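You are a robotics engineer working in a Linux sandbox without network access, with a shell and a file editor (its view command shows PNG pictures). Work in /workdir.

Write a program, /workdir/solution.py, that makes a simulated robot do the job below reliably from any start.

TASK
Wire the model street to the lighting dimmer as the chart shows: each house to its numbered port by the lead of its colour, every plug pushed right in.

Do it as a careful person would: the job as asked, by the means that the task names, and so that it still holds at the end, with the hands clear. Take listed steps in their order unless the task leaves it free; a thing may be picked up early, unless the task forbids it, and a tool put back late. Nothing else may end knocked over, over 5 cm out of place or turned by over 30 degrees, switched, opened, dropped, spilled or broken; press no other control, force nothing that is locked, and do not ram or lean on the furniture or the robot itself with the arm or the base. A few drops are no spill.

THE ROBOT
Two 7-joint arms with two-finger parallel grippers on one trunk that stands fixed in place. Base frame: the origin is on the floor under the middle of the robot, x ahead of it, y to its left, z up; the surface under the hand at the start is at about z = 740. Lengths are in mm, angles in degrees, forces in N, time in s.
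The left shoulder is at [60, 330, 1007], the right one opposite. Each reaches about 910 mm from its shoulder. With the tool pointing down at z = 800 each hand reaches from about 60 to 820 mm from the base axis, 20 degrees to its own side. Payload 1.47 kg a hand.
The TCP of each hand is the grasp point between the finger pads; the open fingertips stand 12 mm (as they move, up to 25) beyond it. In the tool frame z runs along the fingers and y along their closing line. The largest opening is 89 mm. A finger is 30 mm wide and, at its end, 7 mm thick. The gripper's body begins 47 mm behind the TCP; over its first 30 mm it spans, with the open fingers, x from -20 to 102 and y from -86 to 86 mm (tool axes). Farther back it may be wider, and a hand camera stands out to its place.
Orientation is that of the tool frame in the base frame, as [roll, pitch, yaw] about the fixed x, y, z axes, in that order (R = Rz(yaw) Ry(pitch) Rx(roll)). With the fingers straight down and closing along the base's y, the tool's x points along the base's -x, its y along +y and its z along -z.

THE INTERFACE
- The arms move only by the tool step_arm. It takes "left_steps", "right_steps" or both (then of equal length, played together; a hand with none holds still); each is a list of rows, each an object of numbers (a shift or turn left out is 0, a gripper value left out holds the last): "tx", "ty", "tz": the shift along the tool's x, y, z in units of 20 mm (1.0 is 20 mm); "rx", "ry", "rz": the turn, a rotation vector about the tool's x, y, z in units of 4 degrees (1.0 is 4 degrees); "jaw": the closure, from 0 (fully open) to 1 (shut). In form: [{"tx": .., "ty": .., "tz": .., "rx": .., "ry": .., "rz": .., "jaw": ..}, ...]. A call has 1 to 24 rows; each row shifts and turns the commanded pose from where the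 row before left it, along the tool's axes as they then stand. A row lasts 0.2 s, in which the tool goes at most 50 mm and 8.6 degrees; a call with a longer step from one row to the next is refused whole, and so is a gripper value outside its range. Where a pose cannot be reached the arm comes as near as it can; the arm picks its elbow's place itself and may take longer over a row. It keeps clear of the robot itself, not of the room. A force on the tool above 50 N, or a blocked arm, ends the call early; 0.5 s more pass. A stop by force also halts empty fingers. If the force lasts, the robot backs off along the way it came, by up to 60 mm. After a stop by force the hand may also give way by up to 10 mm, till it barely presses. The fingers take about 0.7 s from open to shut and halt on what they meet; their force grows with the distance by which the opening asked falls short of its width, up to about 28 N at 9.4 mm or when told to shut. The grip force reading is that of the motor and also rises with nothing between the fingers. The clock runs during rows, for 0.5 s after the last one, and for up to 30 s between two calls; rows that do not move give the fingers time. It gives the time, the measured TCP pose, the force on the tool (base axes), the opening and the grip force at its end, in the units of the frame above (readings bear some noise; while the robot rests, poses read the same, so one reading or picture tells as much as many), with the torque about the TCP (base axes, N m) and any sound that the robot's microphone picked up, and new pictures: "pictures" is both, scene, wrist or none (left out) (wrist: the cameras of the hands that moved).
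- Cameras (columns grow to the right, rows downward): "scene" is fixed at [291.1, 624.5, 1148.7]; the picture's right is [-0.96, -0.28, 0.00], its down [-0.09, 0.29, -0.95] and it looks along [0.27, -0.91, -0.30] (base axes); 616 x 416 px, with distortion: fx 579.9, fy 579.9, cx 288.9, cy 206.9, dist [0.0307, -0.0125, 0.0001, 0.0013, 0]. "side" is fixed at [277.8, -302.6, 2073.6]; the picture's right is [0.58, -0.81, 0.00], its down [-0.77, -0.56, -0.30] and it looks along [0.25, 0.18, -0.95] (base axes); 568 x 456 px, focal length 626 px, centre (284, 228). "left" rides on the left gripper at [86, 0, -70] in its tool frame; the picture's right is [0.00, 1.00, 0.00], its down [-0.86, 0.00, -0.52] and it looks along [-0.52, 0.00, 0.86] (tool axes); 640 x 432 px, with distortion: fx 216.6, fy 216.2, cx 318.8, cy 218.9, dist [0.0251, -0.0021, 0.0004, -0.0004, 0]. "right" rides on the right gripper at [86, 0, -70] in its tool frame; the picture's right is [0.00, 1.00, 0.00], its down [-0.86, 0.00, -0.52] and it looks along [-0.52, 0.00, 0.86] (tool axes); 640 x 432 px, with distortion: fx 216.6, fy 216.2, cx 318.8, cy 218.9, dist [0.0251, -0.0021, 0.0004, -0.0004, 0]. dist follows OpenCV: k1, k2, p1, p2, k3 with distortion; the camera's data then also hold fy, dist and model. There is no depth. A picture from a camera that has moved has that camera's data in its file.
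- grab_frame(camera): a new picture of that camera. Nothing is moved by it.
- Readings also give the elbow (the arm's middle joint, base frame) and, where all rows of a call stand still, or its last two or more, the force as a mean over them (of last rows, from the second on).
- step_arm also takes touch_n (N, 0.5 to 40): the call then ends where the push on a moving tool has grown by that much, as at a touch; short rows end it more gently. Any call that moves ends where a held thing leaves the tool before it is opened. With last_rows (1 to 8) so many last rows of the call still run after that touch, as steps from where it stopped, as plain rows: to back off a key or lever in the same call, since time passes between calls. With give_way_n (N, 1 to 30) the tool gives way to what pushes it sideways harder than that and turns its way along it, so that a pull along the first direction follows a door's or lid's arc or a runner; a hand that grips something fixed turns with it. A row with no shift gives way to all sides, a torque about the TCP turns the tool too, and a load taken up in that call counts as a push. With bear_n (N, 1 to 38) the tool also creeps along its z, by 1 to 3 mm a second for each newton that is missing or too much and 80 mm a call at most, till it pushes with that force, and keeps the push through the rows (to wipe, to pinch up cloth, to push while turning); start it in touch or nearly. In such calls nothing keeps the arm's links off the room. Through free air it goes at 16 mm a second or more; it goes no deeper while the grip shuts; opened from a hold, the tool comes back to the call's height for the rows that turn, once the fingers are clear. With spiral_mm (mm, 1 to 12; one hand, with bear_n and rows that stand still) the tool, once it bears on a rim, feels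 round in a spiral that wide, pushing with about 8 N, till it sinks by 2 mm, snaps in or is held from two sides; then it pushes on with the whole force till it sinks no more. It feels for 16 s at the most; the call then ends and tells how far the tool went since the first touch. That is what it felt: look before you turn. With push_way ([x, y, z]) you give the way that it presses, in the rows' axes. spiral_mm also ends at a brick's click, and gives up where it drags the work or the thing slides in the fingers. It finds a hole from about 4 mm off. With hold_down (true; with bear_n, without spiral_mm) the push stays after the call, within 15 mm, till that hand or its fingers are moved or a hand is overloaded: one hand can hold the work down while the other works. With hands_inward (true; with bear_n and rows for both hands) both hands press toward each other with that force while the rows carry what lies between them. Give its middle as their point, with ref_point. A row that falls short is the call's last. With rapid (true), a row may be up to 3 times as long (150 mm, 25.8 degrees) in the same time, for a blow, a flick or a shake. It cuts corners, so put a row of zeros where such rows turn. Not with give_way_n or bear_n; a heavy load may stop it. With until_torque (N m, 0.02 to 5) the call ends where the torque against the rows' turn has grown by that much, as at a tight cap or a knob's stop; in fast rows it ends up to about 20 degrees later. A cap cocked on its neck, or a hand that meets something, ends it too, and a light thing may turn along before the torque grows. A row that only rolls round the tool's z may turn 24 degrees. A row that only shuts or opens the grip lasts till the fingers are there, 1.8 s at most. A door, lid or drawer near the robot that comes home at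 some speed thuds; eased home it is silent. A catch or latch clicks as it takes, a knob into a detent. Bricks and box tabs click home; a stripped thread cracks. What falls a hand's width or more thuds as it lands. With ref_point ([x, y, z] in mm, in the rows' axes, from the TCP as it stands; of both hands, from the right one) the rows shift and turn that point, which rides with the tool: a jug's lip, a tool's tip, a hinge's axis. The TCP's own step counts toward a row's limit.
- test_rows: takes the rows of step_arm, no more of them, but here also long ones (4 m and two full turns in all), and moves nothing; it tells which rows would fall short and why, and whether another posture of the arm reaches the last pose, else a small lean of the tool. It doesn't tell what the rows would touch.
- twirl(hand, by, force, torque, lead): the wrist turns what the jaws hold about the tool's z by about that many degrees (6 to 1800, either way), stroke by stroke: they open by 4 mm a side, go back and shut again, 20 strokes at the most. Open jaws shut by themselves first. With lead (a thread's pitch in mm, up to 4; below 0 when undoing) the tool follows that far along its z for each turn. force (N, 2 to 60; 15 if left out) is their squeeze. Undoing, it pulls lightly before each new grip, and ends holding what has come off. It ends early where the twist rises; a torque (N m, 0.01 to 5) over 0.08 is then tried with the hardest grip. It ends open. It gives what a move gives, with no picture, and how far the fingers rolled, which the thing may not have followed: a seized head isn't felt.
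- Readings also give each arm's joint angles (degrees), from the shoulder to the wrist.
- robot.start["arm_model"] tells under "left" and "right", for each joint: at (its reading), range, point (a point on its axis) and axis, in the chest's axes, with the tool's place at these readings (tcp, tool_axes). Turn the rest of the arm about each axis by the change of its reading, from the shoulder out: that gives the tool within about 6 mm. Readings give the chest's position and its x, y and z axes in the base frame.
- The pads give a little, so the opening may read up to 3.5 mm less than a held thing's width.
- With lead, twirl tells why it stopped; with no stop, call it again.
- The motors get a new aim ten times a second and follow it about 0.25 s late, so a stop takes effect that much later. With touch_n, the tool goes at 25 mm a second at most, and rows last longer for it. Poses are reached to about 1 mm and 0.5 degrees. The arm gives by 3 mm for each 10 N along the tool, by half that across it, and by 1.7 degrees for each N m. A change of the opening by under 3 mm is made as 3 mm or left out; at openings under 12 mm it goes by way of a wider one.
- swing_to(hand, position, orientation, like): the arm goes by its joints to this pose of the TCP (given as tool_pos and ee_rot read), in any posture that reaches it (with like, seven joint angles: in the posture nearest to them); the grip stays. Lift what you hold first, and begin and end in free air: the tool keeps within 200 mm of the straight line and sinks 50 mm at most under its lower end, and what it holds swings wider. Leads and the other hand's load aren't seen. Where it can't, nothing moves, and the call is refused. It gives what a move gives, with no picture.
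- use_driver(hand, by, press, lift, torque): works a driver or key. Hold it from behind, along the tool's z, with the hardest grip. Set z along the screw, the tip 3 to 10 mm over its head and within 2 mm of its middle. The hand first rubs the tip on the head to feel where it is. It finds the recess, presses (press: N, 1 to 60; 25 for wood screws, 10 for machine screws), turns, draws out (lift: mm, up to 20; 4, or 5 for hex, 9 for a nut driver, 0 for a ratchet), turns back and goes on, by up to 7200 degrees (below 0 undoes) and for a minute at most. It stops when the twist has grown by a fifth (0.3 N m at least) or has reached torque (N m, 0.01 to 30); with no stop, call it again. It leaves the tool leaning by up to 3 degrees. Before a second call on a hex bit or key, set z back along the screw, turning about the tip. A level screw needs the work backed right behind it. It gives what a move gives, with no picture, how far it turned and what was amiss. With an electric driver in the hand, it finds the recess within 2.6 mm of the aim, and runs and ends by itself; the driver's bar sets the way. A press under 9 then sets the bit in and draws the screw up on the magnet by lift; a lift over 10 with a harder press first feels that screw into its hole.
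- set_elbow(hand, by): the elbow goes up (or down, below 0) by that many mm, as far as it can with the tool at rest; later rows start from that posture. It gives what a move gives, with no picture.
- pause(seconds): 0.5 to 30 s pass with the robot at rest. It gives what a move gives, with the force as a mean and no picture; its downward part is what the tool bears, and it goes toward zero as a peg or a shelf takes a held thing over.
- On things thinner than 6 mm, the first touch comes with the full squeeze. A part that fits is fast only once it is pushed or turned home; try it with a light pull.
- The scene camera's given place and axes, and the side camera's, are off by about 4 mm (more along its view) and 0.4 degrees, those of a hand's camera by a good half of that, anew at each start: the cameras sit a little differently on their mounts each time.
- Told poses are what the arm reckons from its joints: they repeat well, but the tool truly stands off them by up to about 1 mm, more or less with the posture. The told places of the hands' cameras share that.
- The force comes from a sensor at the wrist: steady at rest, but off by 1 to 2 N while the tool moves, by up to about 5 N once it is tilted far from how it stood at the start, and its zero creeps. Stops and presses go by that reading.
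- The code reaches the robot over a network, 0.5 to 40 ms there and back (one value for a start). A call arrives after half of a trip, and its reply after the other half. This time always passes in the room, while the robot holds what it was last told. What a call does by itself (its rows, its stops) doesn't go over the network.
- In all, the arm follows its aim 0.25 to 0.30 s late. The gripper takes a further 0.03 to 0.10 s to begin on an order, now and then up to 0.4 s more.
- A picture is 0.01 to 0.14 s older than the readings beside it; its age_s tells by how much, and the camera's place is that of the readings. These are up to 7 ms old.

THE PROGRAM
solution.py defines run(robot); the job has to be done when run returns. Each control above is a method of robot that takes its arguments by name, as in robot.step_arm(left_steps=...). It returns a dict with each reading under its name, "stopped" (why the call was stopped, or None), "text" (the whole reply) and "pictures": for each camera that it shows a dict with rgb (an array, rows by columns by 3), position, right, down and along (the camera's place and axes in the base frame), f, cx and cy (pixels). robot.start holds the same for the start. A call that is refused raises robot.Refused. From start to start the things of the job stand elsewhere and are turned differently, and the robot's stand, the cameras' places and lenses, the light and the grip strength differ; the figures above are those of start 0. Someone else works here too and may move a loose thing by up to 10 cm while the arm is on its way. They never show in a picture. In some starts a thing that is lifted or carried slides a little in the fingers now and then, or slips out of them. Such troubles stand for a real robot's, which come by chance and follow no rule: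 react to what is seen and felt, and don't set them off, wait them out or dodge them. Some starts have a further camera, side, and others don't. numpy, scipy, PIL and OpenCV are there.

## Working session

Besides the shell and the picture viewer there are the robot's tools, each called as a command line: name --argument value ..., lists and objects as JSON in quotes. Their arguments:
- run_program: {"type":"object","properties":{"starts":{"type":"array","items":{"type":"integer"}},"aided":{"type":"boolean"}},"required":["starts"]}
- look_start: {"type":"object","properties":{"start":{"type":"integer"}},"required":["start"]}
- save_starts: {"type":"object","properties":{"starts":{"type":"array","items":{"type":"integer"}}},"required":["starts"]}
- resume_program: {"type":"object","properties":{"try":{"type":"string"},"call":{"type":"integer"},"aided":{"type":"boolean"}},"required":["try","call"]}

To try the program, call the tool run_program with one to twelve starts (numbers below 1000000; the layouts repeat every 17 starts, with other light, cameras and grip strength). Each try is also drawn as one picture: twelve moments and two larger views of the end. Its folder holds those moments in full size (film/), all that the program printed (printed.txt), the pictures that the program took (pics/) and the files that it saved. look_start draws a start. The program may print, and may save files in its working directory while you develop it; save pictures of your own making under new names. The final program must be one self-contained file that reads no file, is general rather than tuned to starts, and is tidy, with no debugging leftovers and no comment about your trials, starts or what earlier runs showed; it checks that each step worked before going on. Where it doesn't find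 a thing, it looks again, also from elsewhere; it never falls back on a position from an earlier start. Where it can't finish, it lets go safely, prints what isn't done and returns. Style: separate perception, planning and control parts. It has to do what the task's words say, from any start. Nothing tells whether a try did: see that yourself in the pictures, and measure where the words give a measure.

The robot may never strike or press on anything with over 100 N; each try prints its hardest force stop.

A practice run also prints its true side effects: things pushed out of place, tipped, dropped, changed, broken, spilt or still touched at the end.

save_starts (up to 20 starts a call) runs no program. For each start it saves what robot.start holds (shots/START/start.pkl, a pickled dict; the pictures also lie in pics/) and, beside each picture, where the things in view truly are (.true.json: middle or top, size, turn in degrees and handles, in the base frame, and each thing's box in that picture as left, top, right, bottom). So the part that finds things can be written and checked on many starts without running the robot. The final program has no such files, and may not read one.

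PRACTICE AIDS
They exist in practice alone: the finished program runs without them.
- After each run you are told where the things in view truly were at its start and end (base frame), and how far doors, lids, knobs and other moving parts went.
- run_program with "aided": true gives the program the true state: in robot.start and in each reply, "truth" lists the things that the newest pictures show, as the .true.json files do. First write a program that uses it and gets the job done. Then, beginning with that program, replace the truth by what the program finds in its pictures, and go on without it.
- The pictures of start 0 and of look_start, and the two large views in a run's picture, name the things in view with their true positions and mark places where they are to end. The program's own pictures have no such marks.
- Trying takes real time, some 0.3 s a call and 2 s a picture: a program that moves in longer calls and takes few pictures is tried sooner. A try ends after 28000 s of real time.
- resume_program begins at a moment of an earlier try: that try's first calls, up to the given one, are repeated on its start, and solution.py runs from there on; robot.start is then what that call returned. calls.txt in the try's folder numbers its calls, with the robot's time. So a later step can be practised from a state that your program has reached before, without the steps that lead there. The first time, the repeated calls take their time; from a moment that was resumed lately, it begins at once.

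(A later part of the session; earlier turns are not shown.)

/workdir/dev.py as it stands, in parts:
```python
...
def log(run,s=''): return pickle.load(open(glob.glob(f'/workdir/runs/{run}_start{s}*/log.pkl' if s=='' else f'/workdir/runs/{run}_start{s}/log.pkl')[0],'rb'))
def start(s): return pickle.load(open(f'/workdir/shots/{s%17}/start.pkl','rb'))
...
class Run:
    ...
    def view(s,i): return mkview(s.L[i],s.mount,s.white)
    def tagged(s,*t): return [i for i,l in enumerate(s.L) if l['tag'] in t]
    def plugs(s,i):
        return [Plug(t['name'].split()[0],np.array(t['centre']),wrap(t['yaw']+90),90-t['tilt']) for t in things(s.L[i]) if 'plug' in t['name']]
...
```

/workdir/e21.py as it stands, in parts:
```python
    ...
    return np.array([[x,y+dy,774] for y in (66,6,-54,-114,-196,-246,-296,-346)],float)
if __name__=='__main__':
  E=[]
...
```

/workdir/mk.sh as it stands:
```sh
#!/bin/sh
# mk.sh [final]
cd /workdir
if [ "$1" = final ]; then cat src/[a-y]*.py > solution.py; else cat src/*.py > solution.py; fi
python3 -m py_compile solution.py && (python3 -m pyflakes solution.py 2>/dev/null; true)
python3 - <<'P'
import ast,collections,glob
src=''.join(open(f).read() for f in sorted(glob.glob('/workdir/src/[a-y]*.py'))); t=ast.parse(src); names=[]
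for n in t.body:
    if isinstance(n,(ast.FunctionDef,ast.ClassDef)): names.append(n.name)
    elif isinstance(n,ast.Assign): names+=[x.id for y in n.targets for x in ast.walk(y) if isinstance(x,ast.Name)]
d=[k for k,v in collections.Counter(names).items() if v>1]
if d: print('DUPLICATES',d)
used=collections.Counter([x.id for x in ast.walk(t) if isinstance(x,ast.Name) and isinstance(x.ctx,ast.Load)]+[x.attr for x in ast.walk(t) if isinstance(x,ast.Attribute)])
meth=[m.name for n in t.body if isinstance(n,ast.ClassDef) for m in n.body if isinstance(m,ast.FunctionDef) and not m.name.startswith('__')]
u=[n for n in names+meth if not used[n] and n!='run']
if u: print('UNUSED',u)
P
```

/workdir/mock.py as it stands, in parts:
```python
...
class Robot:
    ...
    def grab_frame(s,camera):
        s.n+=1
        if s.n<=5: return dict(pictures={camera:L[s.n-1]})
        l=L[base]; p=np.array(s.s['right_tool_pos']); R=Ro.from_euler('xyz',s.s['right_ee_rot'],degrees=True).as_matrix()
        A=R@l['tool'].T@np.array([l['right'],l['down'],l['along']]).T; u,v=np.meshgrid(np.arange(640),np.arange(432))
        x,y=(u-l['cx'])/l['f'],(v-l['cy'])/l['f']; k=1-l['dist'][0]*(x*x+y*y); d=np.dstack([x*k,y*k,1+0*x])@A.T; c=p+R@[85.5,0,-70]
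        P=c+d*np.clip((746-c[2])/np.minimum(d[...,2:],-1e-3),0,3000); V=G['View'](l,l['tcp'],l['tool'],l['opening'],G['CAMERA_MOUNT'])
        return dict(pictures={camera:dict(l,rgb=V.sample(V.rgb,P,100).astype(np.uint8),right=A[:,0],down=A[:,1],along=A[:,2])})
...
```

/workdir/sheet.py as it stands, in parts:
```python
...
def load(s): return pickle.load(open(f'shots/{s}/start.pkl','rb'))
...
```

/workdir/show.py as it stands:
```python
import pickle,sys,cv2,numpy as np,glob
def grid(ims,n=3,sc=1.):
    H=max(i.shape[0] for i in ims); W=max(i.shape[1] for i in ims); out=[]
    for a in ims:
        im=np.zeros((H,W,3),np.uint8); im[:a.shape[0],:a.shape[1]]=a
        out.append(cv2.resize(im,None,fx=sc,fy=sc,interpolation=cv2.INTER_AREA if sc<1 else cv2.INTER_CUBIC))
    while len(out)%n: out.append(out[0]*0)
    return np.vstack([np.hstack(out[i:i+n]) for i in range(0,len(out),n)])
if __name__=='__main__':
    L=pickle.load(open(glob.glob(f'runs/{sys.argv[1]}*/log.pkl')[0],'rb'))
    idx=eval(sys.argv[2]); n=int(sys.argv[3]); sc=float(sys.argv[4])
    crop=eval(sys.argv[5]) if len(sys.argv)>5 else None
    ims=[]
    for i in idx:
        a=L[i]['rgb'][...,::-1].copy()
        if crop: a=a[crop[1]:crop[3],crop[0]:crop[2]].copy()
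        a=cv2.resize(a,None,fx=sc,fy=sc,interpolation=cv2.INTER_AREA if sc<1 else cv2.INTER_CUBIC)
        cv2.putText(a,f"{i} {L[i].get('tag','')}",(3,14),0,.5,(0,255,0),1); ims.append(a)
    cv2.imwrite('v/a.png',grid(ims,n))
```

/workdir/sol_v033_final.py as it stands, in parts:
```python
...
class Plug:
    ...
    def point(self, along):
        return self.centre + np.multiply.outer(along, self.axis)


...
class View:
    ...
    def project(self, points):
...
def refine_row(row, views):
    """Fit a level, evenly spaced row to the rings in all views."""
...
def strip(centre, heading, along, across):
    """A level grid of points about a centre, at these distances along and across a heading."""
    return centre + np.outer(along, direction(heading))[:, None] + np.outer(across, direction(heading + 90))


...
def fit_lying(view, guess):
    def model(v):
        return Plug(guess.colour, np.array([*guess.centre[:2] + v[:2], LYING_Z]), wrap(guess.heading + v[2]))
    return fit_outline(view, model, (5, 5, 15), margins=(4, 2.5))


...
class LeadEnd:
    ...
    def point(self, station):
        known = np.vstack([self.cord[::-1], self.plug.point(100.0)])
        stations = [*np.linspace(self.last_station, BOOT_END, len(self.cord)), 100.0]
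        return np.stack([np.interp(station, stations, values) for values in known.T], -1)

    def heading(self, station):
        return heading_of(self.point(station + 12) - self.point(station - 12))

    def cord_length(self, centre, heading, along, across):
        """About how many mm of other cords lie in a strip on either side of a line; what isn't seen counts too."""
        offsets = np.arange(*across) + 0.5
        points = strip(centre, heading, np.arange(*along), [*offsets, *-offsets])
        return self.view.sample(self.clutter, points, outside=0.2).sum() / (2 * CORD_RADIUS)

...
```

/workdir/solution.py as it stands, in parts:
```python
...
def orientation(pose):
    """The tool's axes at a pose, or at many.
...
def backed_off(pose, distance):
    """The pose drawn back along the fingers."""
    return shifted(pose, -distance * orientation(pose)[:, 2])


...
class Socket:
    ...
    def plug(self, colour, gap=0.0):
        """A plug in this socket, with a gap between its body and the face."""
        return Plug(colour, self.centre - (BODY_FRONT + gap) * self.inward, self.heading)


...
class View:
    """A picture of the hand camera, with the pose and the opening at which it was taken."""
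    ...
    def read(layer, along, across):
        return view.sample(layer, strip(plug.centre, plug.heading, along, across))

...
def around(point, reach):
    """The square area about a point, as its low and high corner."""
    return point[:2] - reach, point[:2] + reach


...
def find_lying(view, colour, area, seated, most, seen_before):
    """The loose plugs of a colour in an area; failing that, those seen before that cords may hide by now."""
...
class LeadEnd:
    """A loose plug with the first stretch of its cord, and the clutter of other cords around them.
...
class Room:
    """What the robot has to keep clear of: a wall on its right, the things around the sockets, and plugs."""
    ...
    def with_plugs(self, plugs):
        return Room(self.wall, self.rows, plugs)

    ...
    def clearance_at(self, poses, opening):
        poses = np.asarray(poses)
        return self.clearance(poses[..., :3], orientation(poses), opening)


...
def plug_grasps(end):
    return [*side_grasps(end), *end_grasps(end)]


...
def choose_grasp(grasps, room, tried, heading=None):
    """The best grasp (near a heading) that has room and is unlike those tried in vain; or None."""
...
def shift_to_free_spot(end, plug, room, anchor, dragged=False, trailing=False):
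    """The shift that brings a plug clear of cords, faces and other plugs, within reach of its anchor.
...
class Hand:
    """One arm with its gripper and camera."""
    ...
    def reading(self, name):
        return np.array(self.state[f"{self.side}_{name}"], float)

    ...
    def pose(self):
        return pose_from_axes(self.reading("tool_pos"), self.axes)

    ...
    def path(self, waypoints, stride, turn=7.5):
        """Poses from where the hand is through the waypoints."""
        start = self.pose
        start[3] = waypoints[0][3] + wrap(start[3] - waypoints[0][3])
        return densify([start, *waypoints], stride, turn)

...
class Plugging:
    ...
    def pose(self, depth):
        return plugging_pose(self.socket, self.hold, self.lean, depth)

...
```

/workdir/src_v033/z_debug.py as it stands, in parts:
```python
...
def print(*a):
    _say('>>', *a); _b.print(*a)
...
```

```bash
cd /workdir && ./mk.sh && cat > e24.py <<'P'
import re,glob,sys,numpy as np,ast,pickle
sys.path.insert(0,'/workdir')
import solution as S
T=[]
for run in sys.argv[1:]:
  for d in sorted(glob.glob(f'/workdir/runs/{run}_start*')):
    L=open(d+'/trace.txt').read().split('\n'); sh=[]; zs=[]; sp=0; g=None
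    J=pickle.load(open(d+'/job.pkl','rb')); sz=np.mean([c[1][2] for c in J['conn']]); sx=np.mean([c[1][0] for c in J['conn']])
    for i,l in enumerate(L):
        m=re.match(r'# approach .*?G(\[[^]]*\]) o(\d+) w(\d+) touch firm',l)
        if m:
            g=np.array(ast.literal_eval(m[1])); G=[x for x in L[i+1:i+5] if x.startswith('   . grip')]
            if len(G)>=3:
                p=np.array(ast.literal_eval(re.search(r'\[[^]]*\]',G[1])[0])); sh.append((g-p)[:3]@S.orientation(p)[:,2])
        if l.startswith('# press True'):
            p=np.array(ast.literal_eval(re.search(r'\[[^]]*\]',L[i-1])[0]))
            hz=(np.array([*g[:2],746])-g[:3])[2]/-np.cos(np.radians(g[5]))
            zs.append(p[2]+(S.orientation(p)@[-33,0,hz])[2])
        sp+='sank' in l
    T.append((np.median(sh),sz-774,np.median(zs)-774,np.std(zs),sp,(sx+25)%50-25-18,*(J['mount']-S.CAMERA_MOUNT)))
    if abs(T[-1][0])>1.2: print(d.split('/')[-1],np.round(T[-1],1))
T=np.array(T); print('cols: table, socket seen, socket felt (nominal hold), sd, spirals, x err, mount'); print(T.mean(0).round(2),T.std(0).round(2)); print(np.corrcoef(T[:,:3].T).round(2))
for k in (1,2): print(k,np.polyfit(T[:,0],T[:,k],1).round(2))
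print('felt - seen',(T[:,2]-T[:,1]).mean().round(2),(T[:,2]-T[:,1]).std().round(2),'| felt - seen - table',(T[:,2]-T[:,1]-T[:,0]).mean().round(2),(T[:,2]-T[:,1]-T[:,0]).std().round(2))
P
python3 e24.py 025 027 029 031 034
```

```text
025_start67 [ 1.9  0.6  1.5  0.6  2.   0.6 -0.8  0.4  1.4]
029_start112 [ 1.3 -0.9  1.3  0.3  3.   1.7 -0.7  0.4 -1.5]
031_start107 [ 1.5  0.6  1.6  0.3  2.   1.5 -1.8  1.9  2.3]
031_start109 [ 1.3  0.1  1.3  0.4  0.   1.6 -4.8  2.3  5.8]
034_start213 [ 3.4  1.1  2.7  0.7  1.   1.8 -3.1  0.2  5.9]
cols: table, socket seen, socket felt (nominal hold), sd, spirals, x err, mount
[ 0.48 -1.15  0.27  0.4   2.14  0.73 -0.49  0.4   1.57] [0.62 0.77 0.65 0.39 1.31 0.55 2.2  1.24 2.83]
[[1.   0.81 0.95]
 [0.81 1.   0.8 ]
 [0.95 0.8  1.  ]]
1 [ 1.01 -1.63]
2 [ 1.  -0.2]
felt - seen 1.43 0.47 | felt - seen - table 0.95 0.78
```

```bash
cd /workdir && awk '/^# approach \[yellow/{n++} n==1' runs/034_start218/trace.txt | sed -E "s/, /,/g; s/ q \[[^]]*\]//; s/^ +//" | cut -c1-190 | head -52
```

```text
# approach [yellow[637.7,-304.2,746.0] h64 q0.98,G[627.1,-307.9,767.8,64.0,0.0,-20.0] o18 w12 touch firm e0 c2.1,[to->[669.1,-196.1,773.0],10,-64.22]]
. grip 130.2 [622.6,-306.2,783.1,64.1,0.2,-20.1] F [0,1,-1] g 0.0 op 18.3  
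. grip 132.8 [627.1,-308.4,768.7,64.1,0.2,-20.1] F [0,1,0] g 0.1 op 18.3 TOUCH 
. grip 134.1 [627.0,-308.4,767.8,64.1,0.2,-20.1] F [0,0,0] g 27.6 op 12.0  
# grip True
. carry 137.7 [604.0,-301.7,829.3,64.1,-0.1,-0.2] F [0,0,0] g 28.2 op 11.2  
. carry 145.2 [613.9,-199.7,796.4,-0.2,-0.1,10.2] F [1,0,0] g 27.5 op 11.2  
. find_hole 147.7 [635.0,-199.9,797.4,-0.5,-0.1,10.0] F [1,1,0] g 22.5 op 0.0 TOUCH 
. find_hole 165.8 [652.7,-201.3,796.6,-0.8,-0.5,9.1] F [-7,-1,2] g 23.1 op 0.0  ['the right tool went since the first touch: [0.0,-1.0,-0.6]']
. step 166.6 [651.5,-200.2,796.5,-0.2,0.2,10.5] F [1,1,0] g 23.0 op 0.0  
# press False
. press_on_shoulder 167.5 [651.5,-200.2,796.4,-0.2,0.2,10.5] F [1,1,0] g 0.0 op 20.0  
. press_on_shoulder 169.8 [615.6,-199.2,791.6,-0.3,-0.2,10.3] F [1,0,0] g 0.0 op 20.0  
. press_on_shoulder 170.8 [615.6,-199.2,791.6,-0.3,-0.2,10.3] F [1,0,0] g 0.0 op 8.0  
. press_on_shoulder 173.1 [630.5,-199.4,791.6,-0.2,-0.0,9.9] F [1,1,0] g 0.0 op 8.0  
# press False
# press_on_shoulder False
. handle 174.0 [630.5,-199.4,791.6,-0.2,-0.0,9.9] F [1,1,0] g 0.0 op 18.1  
. go_up 179.1 [603.1,-206.4,899.8,-0.2,-0.0,9.9] F [0,0,0] g 0.1 op 18.1  
SWING travel 182.5 [590.3,-171.0,919.1,166.0,1.9,6.6] F [0,0,0] g 0.0 op 18.1  
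SWING travel 186.8 [541.2,-139.2,950.4,-0.1,-0.3,0.1] F [0,0,0] g 0.1 op 18.1  
pic 11 survey
# choose_plug [yellow[597.3,-285.8,746.0] h69 q0.98,G[594.4,-293.3,764.9,69.3,0.0,0.0] o24 w12 touch firm e0 c0.0]
. go_above 195.0 [588.8,-196.3,948.0,-179.0,-0.4,0.2] F [0,0,0] g 0.0 op 18.1  
. go_above 198.7 [618.3,-232.3,946.8,69.6,-0.2,-0.3] F [0,0,0] g 0.1 op 18.1  
. go_above 200.3 [617.3,-230.6,834.7,69.1,0.3,-0.1] F [0,0,0] g 0.1 op 18.1  
# go_above 5.68
pic 12 look_closely
```

View /workdir/runs/033_start218/film.png

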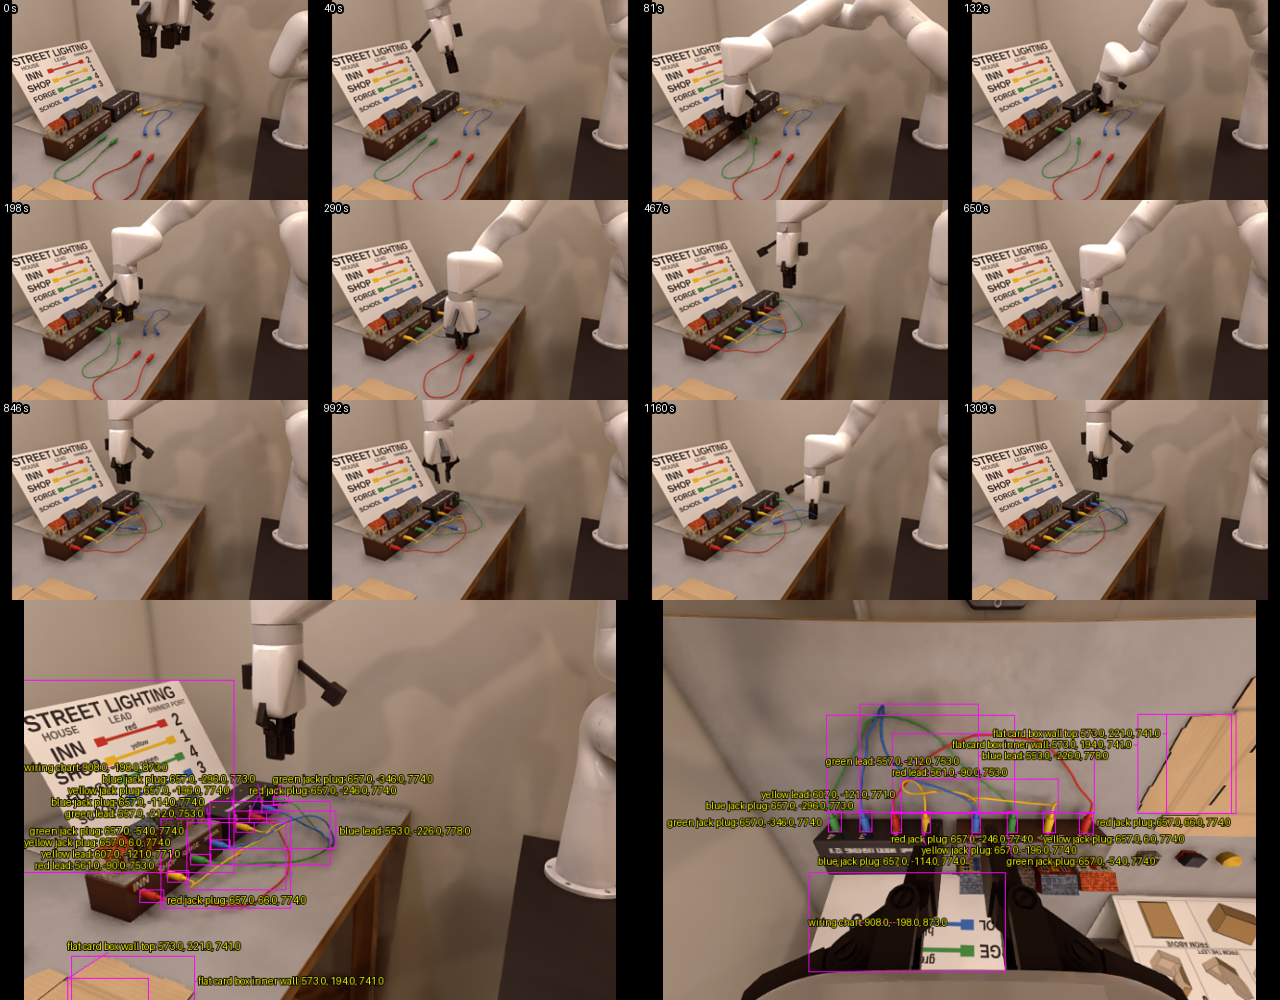

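```bash
cd /workdir && ls runs/033_start218/pics/*_right.png | wc -l && python3 - <<'P'
import glob,json,cv2,numpy as np,re
calls={int(l.split()[0]):l.split()[1] for l in open('runs/033_start218/calls.txt')}
ims=[]
for f in sorted(glob.glob('runs/033_start218/pics/*_right.png')):
    n=int(f.split('/')[-1][:3]); j=json.load(open(f[:-4]+'.json'))
    p=j.get('position'); 
    if n and float(calls.get(n,calls.get(n-1)))>400 and p[2]<960:
        im=cv2.imread(f)[20:280,170:470]; im=cv2.resize(im,(300,260)); cv2.putText(im,f'{n} {calls.get(n)}',(3,14),0,0.5,(255,255,255),1); ims.append(im)
print(len(ims))
while len(ims)%5: ims.append(0*ims[0])
cv2.imwrite('v218.png',np.vstack([np.hstack(ims[i:i+5]) for i in range(0,len(ims),5)]))
P
grep -h -A2 "^# grip True" runs/02[579]_*/trace.txt runs/031_*/trace.txt runs/034*/trace.txt | grep "\. carry" | grep -oE "op [0-9.]+" | sort | uniq -c | tr '\n' ';'
```

```text
132
      2 op 11.2;      7 op 11.8;     50 op 11.9;    113 op 12.0;     21 op 12.1;     73 op 12.2;     68 op 12.3;    214 op 12.4;    203 op 12.5;     25 op 12.6;Traceback (most recent call last):
  File "<stdin>", line 7, in <module>
TypeError: float() argument must be a string or a real number, not 'NoneType'
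```

View /workdir/v218.png

```text
The path /workdir/v218.png does not exist. Please provide a valid path.
```

```bash
cd /workdir && ls runs/033_start218/pics/ | tail -3; tail -2 runs/033_start218/calls.txt; python3 - <<'P'
import glob,json,cv2,numpy as np,re,os
calls=[l.split() for l in open('runs/033_start218/calls.txt') if 'grab_frame' in l]
files=sorted(glob.glob('runs/033_start218/pics/*_right.png'),key=lambda f:int(os.path.basename(f).split('_')[0]))[1:]
print(len(calls),len(files))
ims=[]
for f,c in zip(files,calls):
    j=json.load(open(f[:-4]+'.json')); p=j.get('position')
    if float(c[1])>400 and p[2]<960:
        im=cv2.imread(f)[20:280,170:470]; im=cv2.resize(im,(250,217)); cv2.putText(im,f'{c[0]} {c[1]}',(3,14),0,0.5,(255,255,255),1); ims.append(im)
print(len(ims)); ims=ims[:24]
while len(ims)%6: ims.append(0*ims[0])
cv2.imwrite('v218.png',np.vstack([np.hstack(ims[i:i+6]) for i in range(0,len(ims),6)]))
P
```

```text
690_right.png
692_right.json
692_right.png
635 1306.5 s grab_frame
636 1308.6 s step_arm
131 131
19
```

View /workdir/v218.png

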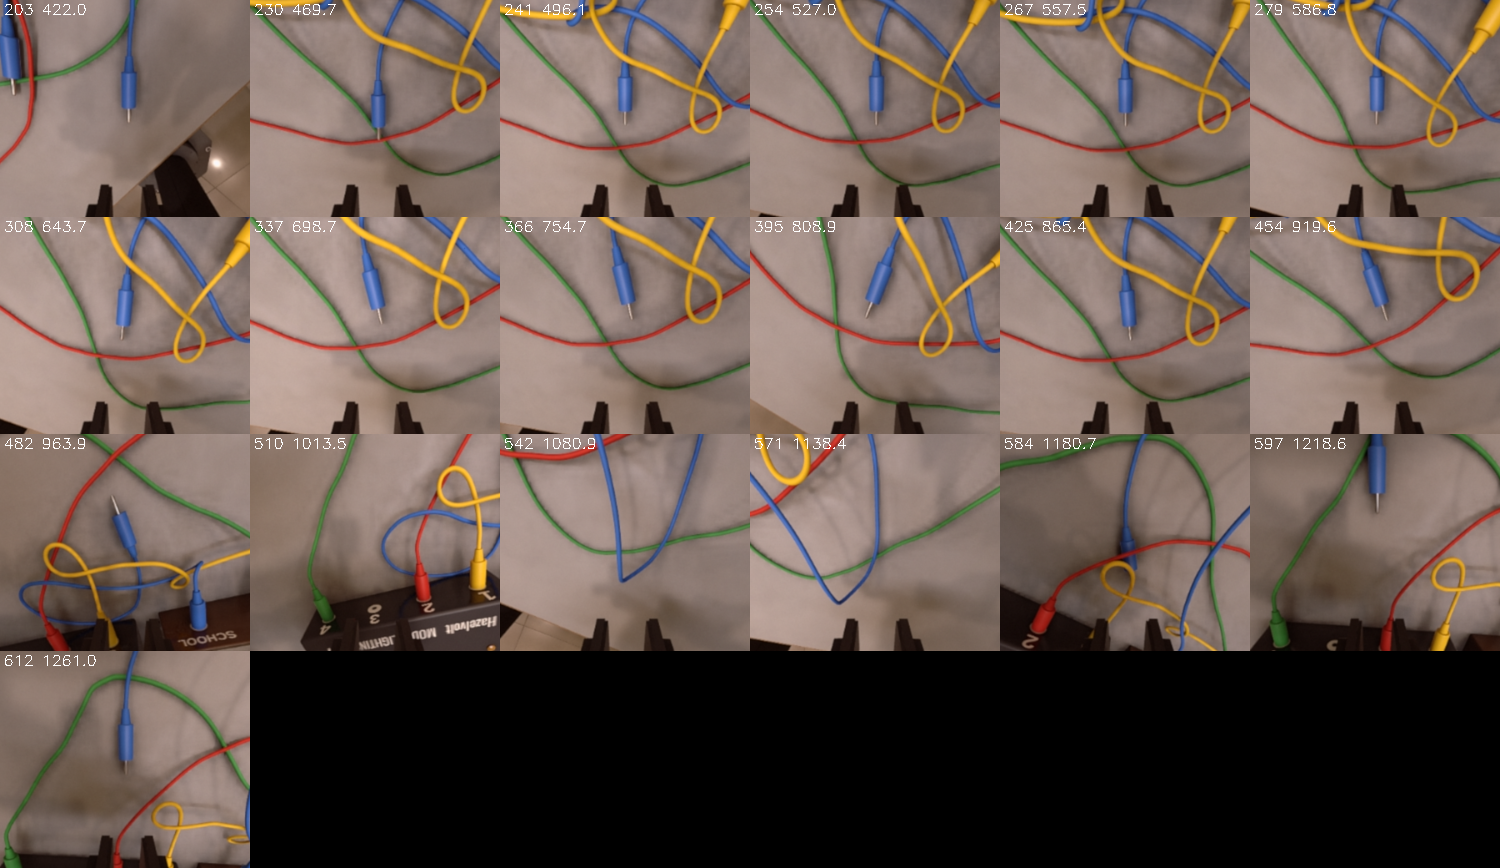

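```bash
cd /workdir && sed -n 228,268p runs/033_start218/calls.txt | awk '{printf "%s:%s:%s ", $1,$2,substr($4,1,2)} END{print ""}'; cat src/[a-y]*.py > solution.py && cat >> solution.py <<'P'

def run(robot):
    h = Hand(robot, "right")
    print(h.pose.round(1), h.opening, h.reading("wrist_force"), h.reading("grasp_force"), robot.start["stopped"])
    robot.grab_frame(camera="right"); robot.grab_frame(camera="scene")
P
```

```text
228:468.2:st 229:469.7:st 230:469.7:gr 231:472.3:st 232:474.7:st 233:476.2:st 234:479.0:st 235:479.9:st 236:485.6:st 237:489.8:sw 238:489.8:gr 239:494.6:sw 240:496.1:st 241:496.1:gr 242:498.6:st 243:501.2:st 244:502.7:st 245:505.7:st 246:506.6:st 247:512.3:st 248:517.7:st 249:518.5:st 250:518.5:gr 251:524.7:st 252:525.4:st 253:527.0:st 254:527.0:gr 255:529.4:st 256:532.1:st 257:533.4:st 258:536.2:st 259:537.1:st 260:542.8:st 261:548.2:st 262:549.0:st 263:549.0:gr 264:555.2:st 265:556.0:st 266:557.5:st 267:557.5:gr 268:559.8:st 
```

resume_program --try "033_start218" --call 244

```text
start 218: the program ran to its end; ended at 503 s after 2 calls; force stops 0; side effects: blue lead b is still touched; picture: runs/036_start218/film.png
truly, at the start (base frame, mm): red lead middle [475.0, 100.0, 742.0]; red jack plug middle [490.0, -22.0, 746.0], turned 179.0 degrees; red jack plug middle [444.0, -21.0, 746.0], turned 179.0 degrees; yellow lead middle [562.0, -409.0, 742.0]; yellow jack plug middle [597.0, -285.0, 746.0], turned -26.0 degrees; yellow jack plug middle [638.0, -305.0, 746.0], turned -26.0 degrees; green lead middle [623.0, 77.0, 742.0]; green jack plug middle [640.0, -51.0, 746.0], turned 178.0 degrees; green jack plug middle [595.0, -49.0, 746.0], turned 177.0 degrees; blue lead middle [533.0, -274.0, 742.0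]; blue jack plug middle [486.0, -165.0, 746.0], turned 31.0 degrees; blue jack plug middle [525.0, -142.0, 746.0], turned 31.0 degrees; flat card box left front ear middle [467.0, 248.0, 741.0], turned to -0.0 degrees (shut 90.0, open 0.0); flat card box inner wall middle [573.0, 194.0, 741.0], turned to -0.0 degrees (shut 90.0, open 0.0); flat card box wall top middle [573.0, 221.0, 741.0], turned to -0.0 degrees (shut 90.0, open 0.0); flat card box front wall middle [573.0, 249.0, 741.0], turned to 0.0 degrees (shut 90.0, open 0.0)
truly, at the end (base frame, mm): red lead middle [561.0, -93.0, 753.0]; red jack plug middle [657.0, 66.0, 774.0], turned -90.0 degrees; red jack plug middle [657.0, -246.0, 774.0], turned -90.0 degrees; yellow lead middle [609.0, -122.0, 769.0]; yellow jack plug middle [657.0, 6.0, 774.0], turned -90.0 degrees; yellow jack plug middle [657.0, -196.0, 774.0], turned -90.0 degrees; green lead middle [557.0, -205.0, 752.0]; green jack plug middle [657.0, -54.0, 774.0], turned -90.0 degrees; green jack plug middle [657.0, -346.0, 774.0], turned -90.0 degrees; blue lead middle [629.0, -185.0, 752.0]; blue jack plug middle [657.0, -114.0, 774.0], turned -90.0 degrees; blue jack plug middle [578.0, -151.0, 746.0], turned 104.0 degrees; wiring chart middle [908.0, -198.0, 873.0], turned -92.0 degrees; flat card box inner wall middle [573.0, 194.0, 741.0], turned to 0.0 degrees (shut 90.0, open 0.0); flat card box wall top middle [573.0, 221.0, 741.0], turned to 0.0 degrees (shut 90.0, open 0.0); flat card box front wall middle [573.0, 249.0, 741.0], turned to -0.0 degrees (shut 90.0, open 0.0)
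truly, parts that move: flat card box left front ear turns from 90 (shut) to 0 (open) degrees: -0 at the start, -0 to -0 on the way, 0 at the end; flat card box inner wall turns from 90 (shut) to 0 (open) degrees: -0 at the start, -0 to -0 on the way, 0 at the end; flat card box wall top turns from 90 (shut) to 0 (open) degrees: -0 at the start, -0 to -0 on the way, 0 at the end; flat card box front wall turns from 90 (shut) to 0 (open) degrees: 0 at the start, 0 to 0 on the way, -0 at the end; flat card box right front ear turns from 90 (shut) to 0 (open) degrees: -0 at the start, -0 to -0 on the way, 0 at the end
[ 5.735e+02 -1.517e+02  7.651e+02 -1.656e+02 -0.000e+00 -1.000e-01] 12.0 [0.  0.8 0.1] 27.1 None
```

```bash
cd /workdir && ./mk.sh && cat > e25.py <<'P'
import glob,json,cv2,numpy as np,os,pickle,sys
import solution as S
from solution import *
def views(run,ref):
    J=pickle.load(open(f'runs/{ref}/job.pkl','rb'))
    calls=[int(l.split()[0]) for l in open(f'runs/{run}/calls.txt') if 'grab_frame' in l]
    files=sorted(glob.glob(f'runs/{run}/pics/*_right.png'),key=lambda f:int(os.path.basename(f).split('_')[0]))[1:]
    j0=json.load(open(f'runs/{run}/pics/000_right.json'))
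    def get(n,opening=24):
        f=files[calls.index(n)]; j=json.load(open(f[:-4]+'.json')); j['rgb']=cv2.imread(f)[...,::-1]
        ax=np.array([j['right'],j['down'],j['along']]).T
        C=np.array([[0,1,0],[-0.857,0,-0.515],[-0.515,0,0.857]]).T
        tool=ax@C.T; tcp=np.array(j['position'])-tool@[85.5,0,-70]
        return View(j,tcp,tool,opening,J['mount'],J['white'])
    rows=[[Socket(*s) for s in r] for r in J['rows']]
    return get,Room(J['wall'],rows),J
if __name__=='__main__':
    get,room,J=views('033_start218','034_start218')
    seated=[Socket(c[1],c[2]).plug(c[0]) for c in J['conn'] if not(c[0]=='blue' and c[1][1]<-200)]
    room=room.with_plugs(seated)
    for n in (241,254,267,279):
        v=get(n); p=find_lying(v,'blue',around(np.array([578,-151]),50),[],1,[])[0]; end=LeadEnd(v,p)
        G=plug_grasps(end); base={id(g):g.cost for g in G}; b=choose_grasp(G,room,[])
        print(n,S._r(p),S._r(b),'shift',shift_to_free_spot(end,p,room,None))
        for g in sorted([g for g in G if g.firm],key=lambda g:base[id(g)])[:3]:
            print('    ',S._r(g),round(base[id(g)],1),room.clearance_at([backed_off(g.pose,d) for d in (0,12,25,40,70)],g.opening).round(1))
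P
mkdir -p /tmp/w && python3 e25.py; rm -f trace.txt
```

```text
241 blue[577.8, -150.4, 746.0] h-166 q0.93 G[574.9, -151.1, 764.9, -165.8, 0.0, 0.0] o24 w12 touch loose e0 c6.4 shift [-96  12   0]
254 blue[574.5, -159.0, 746.0] h-162 q0.95 G[571.7, -160.0, 764.9, -161.6, 0.0, 0.0] o24 w12 touch loose e0 c6.4 shift [-96  18   0]
267 blue[576.3, -144.0, 746.0] h-167 q0.91 G[573.4, -144.6, 764.9, -167.4, 0.0, 0.0] o18 w12 touch loose e0 c7.4 shift [-96   6   0]
279 blue[581.1, -156.2, 746.0] h-156 q0.89 G[567.4, -162.4, 764.9, -155.7, 0.0, 0.0] o24 w12 touch loose e18 c8.3 shift [-102   12    0]
```

```bash
cd /workdir && cat > e26.py <<'P'
from e25 import *
get,room,J=views('033_start218','034_start218')
ims=[]
for n in (241,254,267,279):
    v=get(n); p=find_lying(v,'blue',around(np.array([578,-151]),50),[],1,[])[0]; end=LeadEnd(v,p)
    for st in (-8,-13):
        c,h=end.point(st),end.heading(st)
        print(n,st,[round(float(end.cord_length(c,h,(-17,17),a)),1) for a in ((0,7),(7,17),(7,20))])
    im=np.uint8(np.clip(v.rgb*110,0,255))[...,::-1].copy(); im[...,2]=np.maximum(im[...,2],np.uint8(255*end.clutter))
    im=cv2.resize(im,None,fx=3,fy=3)
    q=strip(end.point(-8),end.heading(-8),[-17,17],[-17,17]).reshape(-1,3)[[0,1,3,2]]
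    cv2.polylines(im,[np.int32(v.project(q)*3+1)],True,(255,255,255)); ims.append(im[60:600,720:1180])
cv2.imwrite('v.png',cv2.resize(np.hstack(ims),None,fx=.75,fy=.75))
P
python3 e26.py; rm -f trace.txt
```

```text
241 -8 [3.4, 10.7, 14.0]
241 -13 [13.7, 11.4, 14.7]
254 -8 [0.0, 4.6, 8.0]
254 -13 [6.2, 11.9, 15.4]
267 -8 [1.3, 8.8, 12.0]
267 -13 [9.7, 11.2, 14.4]
279 -8 [11.6, 12.3, 16.0]
279 -13 [17.2, 14.4, 18.1]
```

View /workdir/v.png

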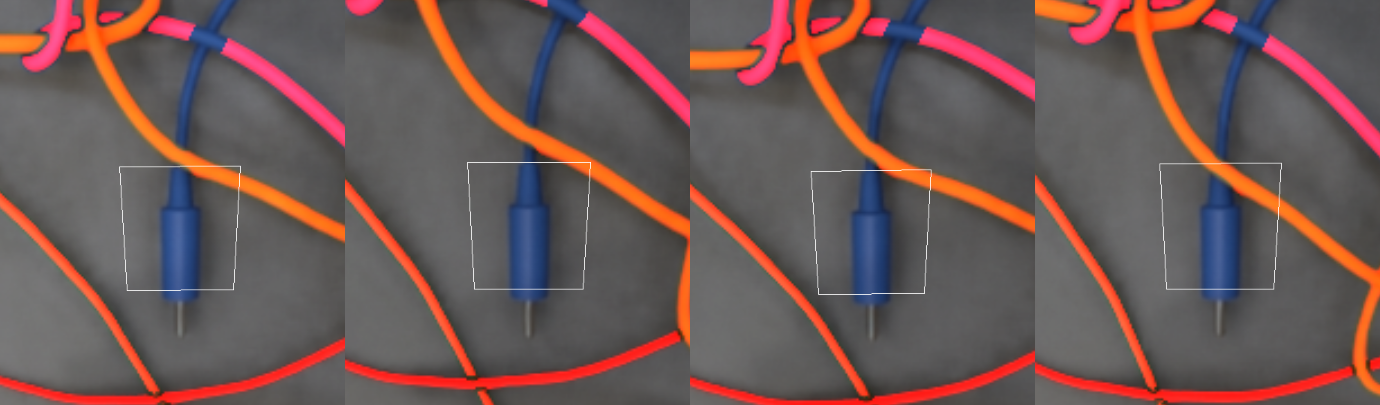

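```bash
cd /workdir && cat dev.py | head -50; ls runs | grep -E "^0(2|3)" | cut -d_ -f1 | uniq -c | tr '\n' ';'; python3 - <<'P'
import pickle,glob
for d in sorted(glob.glob('/workdir/runs/0[23]*'))[::4]:
    try: L=pickle.load(open(d+'/log.pkl','rb'))
    except Exception as e: continue
    if L and L[-1].get('truth'): print(d[-14:],end=' ')
P
```

```text
import pickle,glob,cv2,numpy as np,time,sys
from show import grid
np.set_printoptions(precision=1,suppress=True,linewidth=200)
def src(*names):
    fs=sorted(glob.glob('/workdir/src/[a-y]*.py'))
    return ''.join(open(f).read() for f in fs)
exec(src())
def log(run,s=''): return pickle.load(open(glob.glob(f'/workdir/runs/{run}_start{s}*/log.pkl' if s=='' else f'/workdir/runs/{run}_start{s}/log.pkl')[0],'rb'))
def start(s): return pickle.load(open(f'/workdir/shots/{s%17}/start.pkl','rb'))
def mkview(l,mount=CAMERA_MOUNT,white=(1,1,1)): return View(l,l['tcp'],l['tool'],l['opening'],mount,white)
def bgr(l): return np.ascontiguousarray(l['rgb'][...,::-1])
def things(l):
    T=l['truth']; return T['things'] if isinstance(T,dict) else T
class Run:
    def __init__(s,run,st):
        s.L=log(run,st); j=pickle.load(open(f'/workdir/runs/{run}_start{st}/job.pkl','rb')); s.mount,s.white=j['mount'],j['white']
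        s.rows=[[Socket(c,h) for c,h in r] for r in j['rows']]; s.room=Room(j['wall'],s.rows); s.conn=j['conn']
    def view(s,i): return mkview(s.L[i],s.mount,s.white)
    def tagged(s,*t): return [i for i,l in enumerate(s.L) if l['tag'] in t]
    def plugs(s,i):
        return [Plug(t['name'].split()[0],np.array(t['centre']),wrap(t['yaw']+90),90-t['tilt']) for t in things(s.L[i]) if 'plug' in t['name']]
    def held(s,i):
        l=s.L[i]; return min(s.plugs(i),key=lambda p:np.linalg.norm(p.centre-l['tcp']))
    def crop(s,i,box=(270,110,370,290),z=3,gain=1.0,label=''):
        im=bgr(s.L[i])[box[1]:box[3],box[0]:box[2]]; im=np.clip(cv2.resize(im,None,fx=z,fy=z,interpolation=cv2.INTER_CUBIC)*gain,0,255).astype(np.uint8)
        im=np.ascontiguousarray(im[::-1,::-1]); cv2.putText(im,f'{i} {label}',(3,14),0,.5,(255,255,255),1); return im
def sheet(ims,n,name='a'):
    ims=list(ims)+[0*ims[0]]*(-len(ims)%n); cv2.imwrite(f'/workdir/v/{name}.png',np.vstack([np.hstack(ims[i:i+n]) for i in range(0,len(ims),n)]))
      1 020;      1 021;     12 022;     12 023;     10 025;      5 026;     12 027;     12 029;      8 030;     12 031;     12 032;     12 033;      3 034;      1 035;      1 036;ns/026_start11 uns/026_start6 ns/030_start14 uns/030_start8 
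```

```bash
cd /workdir && cat > e27.py <<'P'
from dev import *
import re
E={0:[],1.7:[]}; Sx={0:[],1.7:[]}
for d in sorted(glob.glob('runs/026*')+glob.glob('runs/030*')):
    run,st=re.match(r'runs/(\d+)_start(\d+)',d).groups(); R=Run(run,st); m=R.mount.copy()
    for dz in E:
        R.mount=m-[0,0,dz]; e=[]
        for i in R.tagged('look_closely')[:9]:
            if not R.L[i].get('truth'): continue
            v=R.view(i); P=[p for p in R.plugs(i) if p.centre[2]<747]
            if not P: continue
            p=min(P,key=lambda p:np.linalg.norm(((p.centre-v.tcp)@v.tool)[:2]-[60,0]))
            f=fit_lying(v,Plug(p.colour,np.array([*p.centre[:2],746.]),p.heading))
            if f.quality>0.8: e.append([*((f.centre-p.centre)@v.tool)[:2],*((p.centre-v.position)@v.tool)[[0,2]]])
        E[dz].append(np.median(e,0))
        views=[R.view(i) for i in range(4)]
        c=np.array([s.centre for r in R.rows for s in refine_row(r,views)]).mean(0)
        Sx[dz].append([(c[0]+25)%50-25-18,c[2]-774])
np.set_printoptions(precision=2)
for dz in E: print(dz,'plug err tool xy, where',np.mean(E[dz],0),np.std(E[dz],0),'socket x z',np.mean(Sx[dz],0),np.std(Sx[dz],0))
P
python3 e27.py
```

```text
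0 plug err tool xy, where [ -0.05   0.02 -28.69 160.53] [0.5  0.42 2.48 3.58] socket x z [ 0.75 -1.09] [0.68 0.71]
1.7 plug err tool xy, where [ -0.34  -0.   -28.69 162.23] [0.59 0.44 2.48 3.58] socket x z [0.05 0.43] [0.71 0.72]
```

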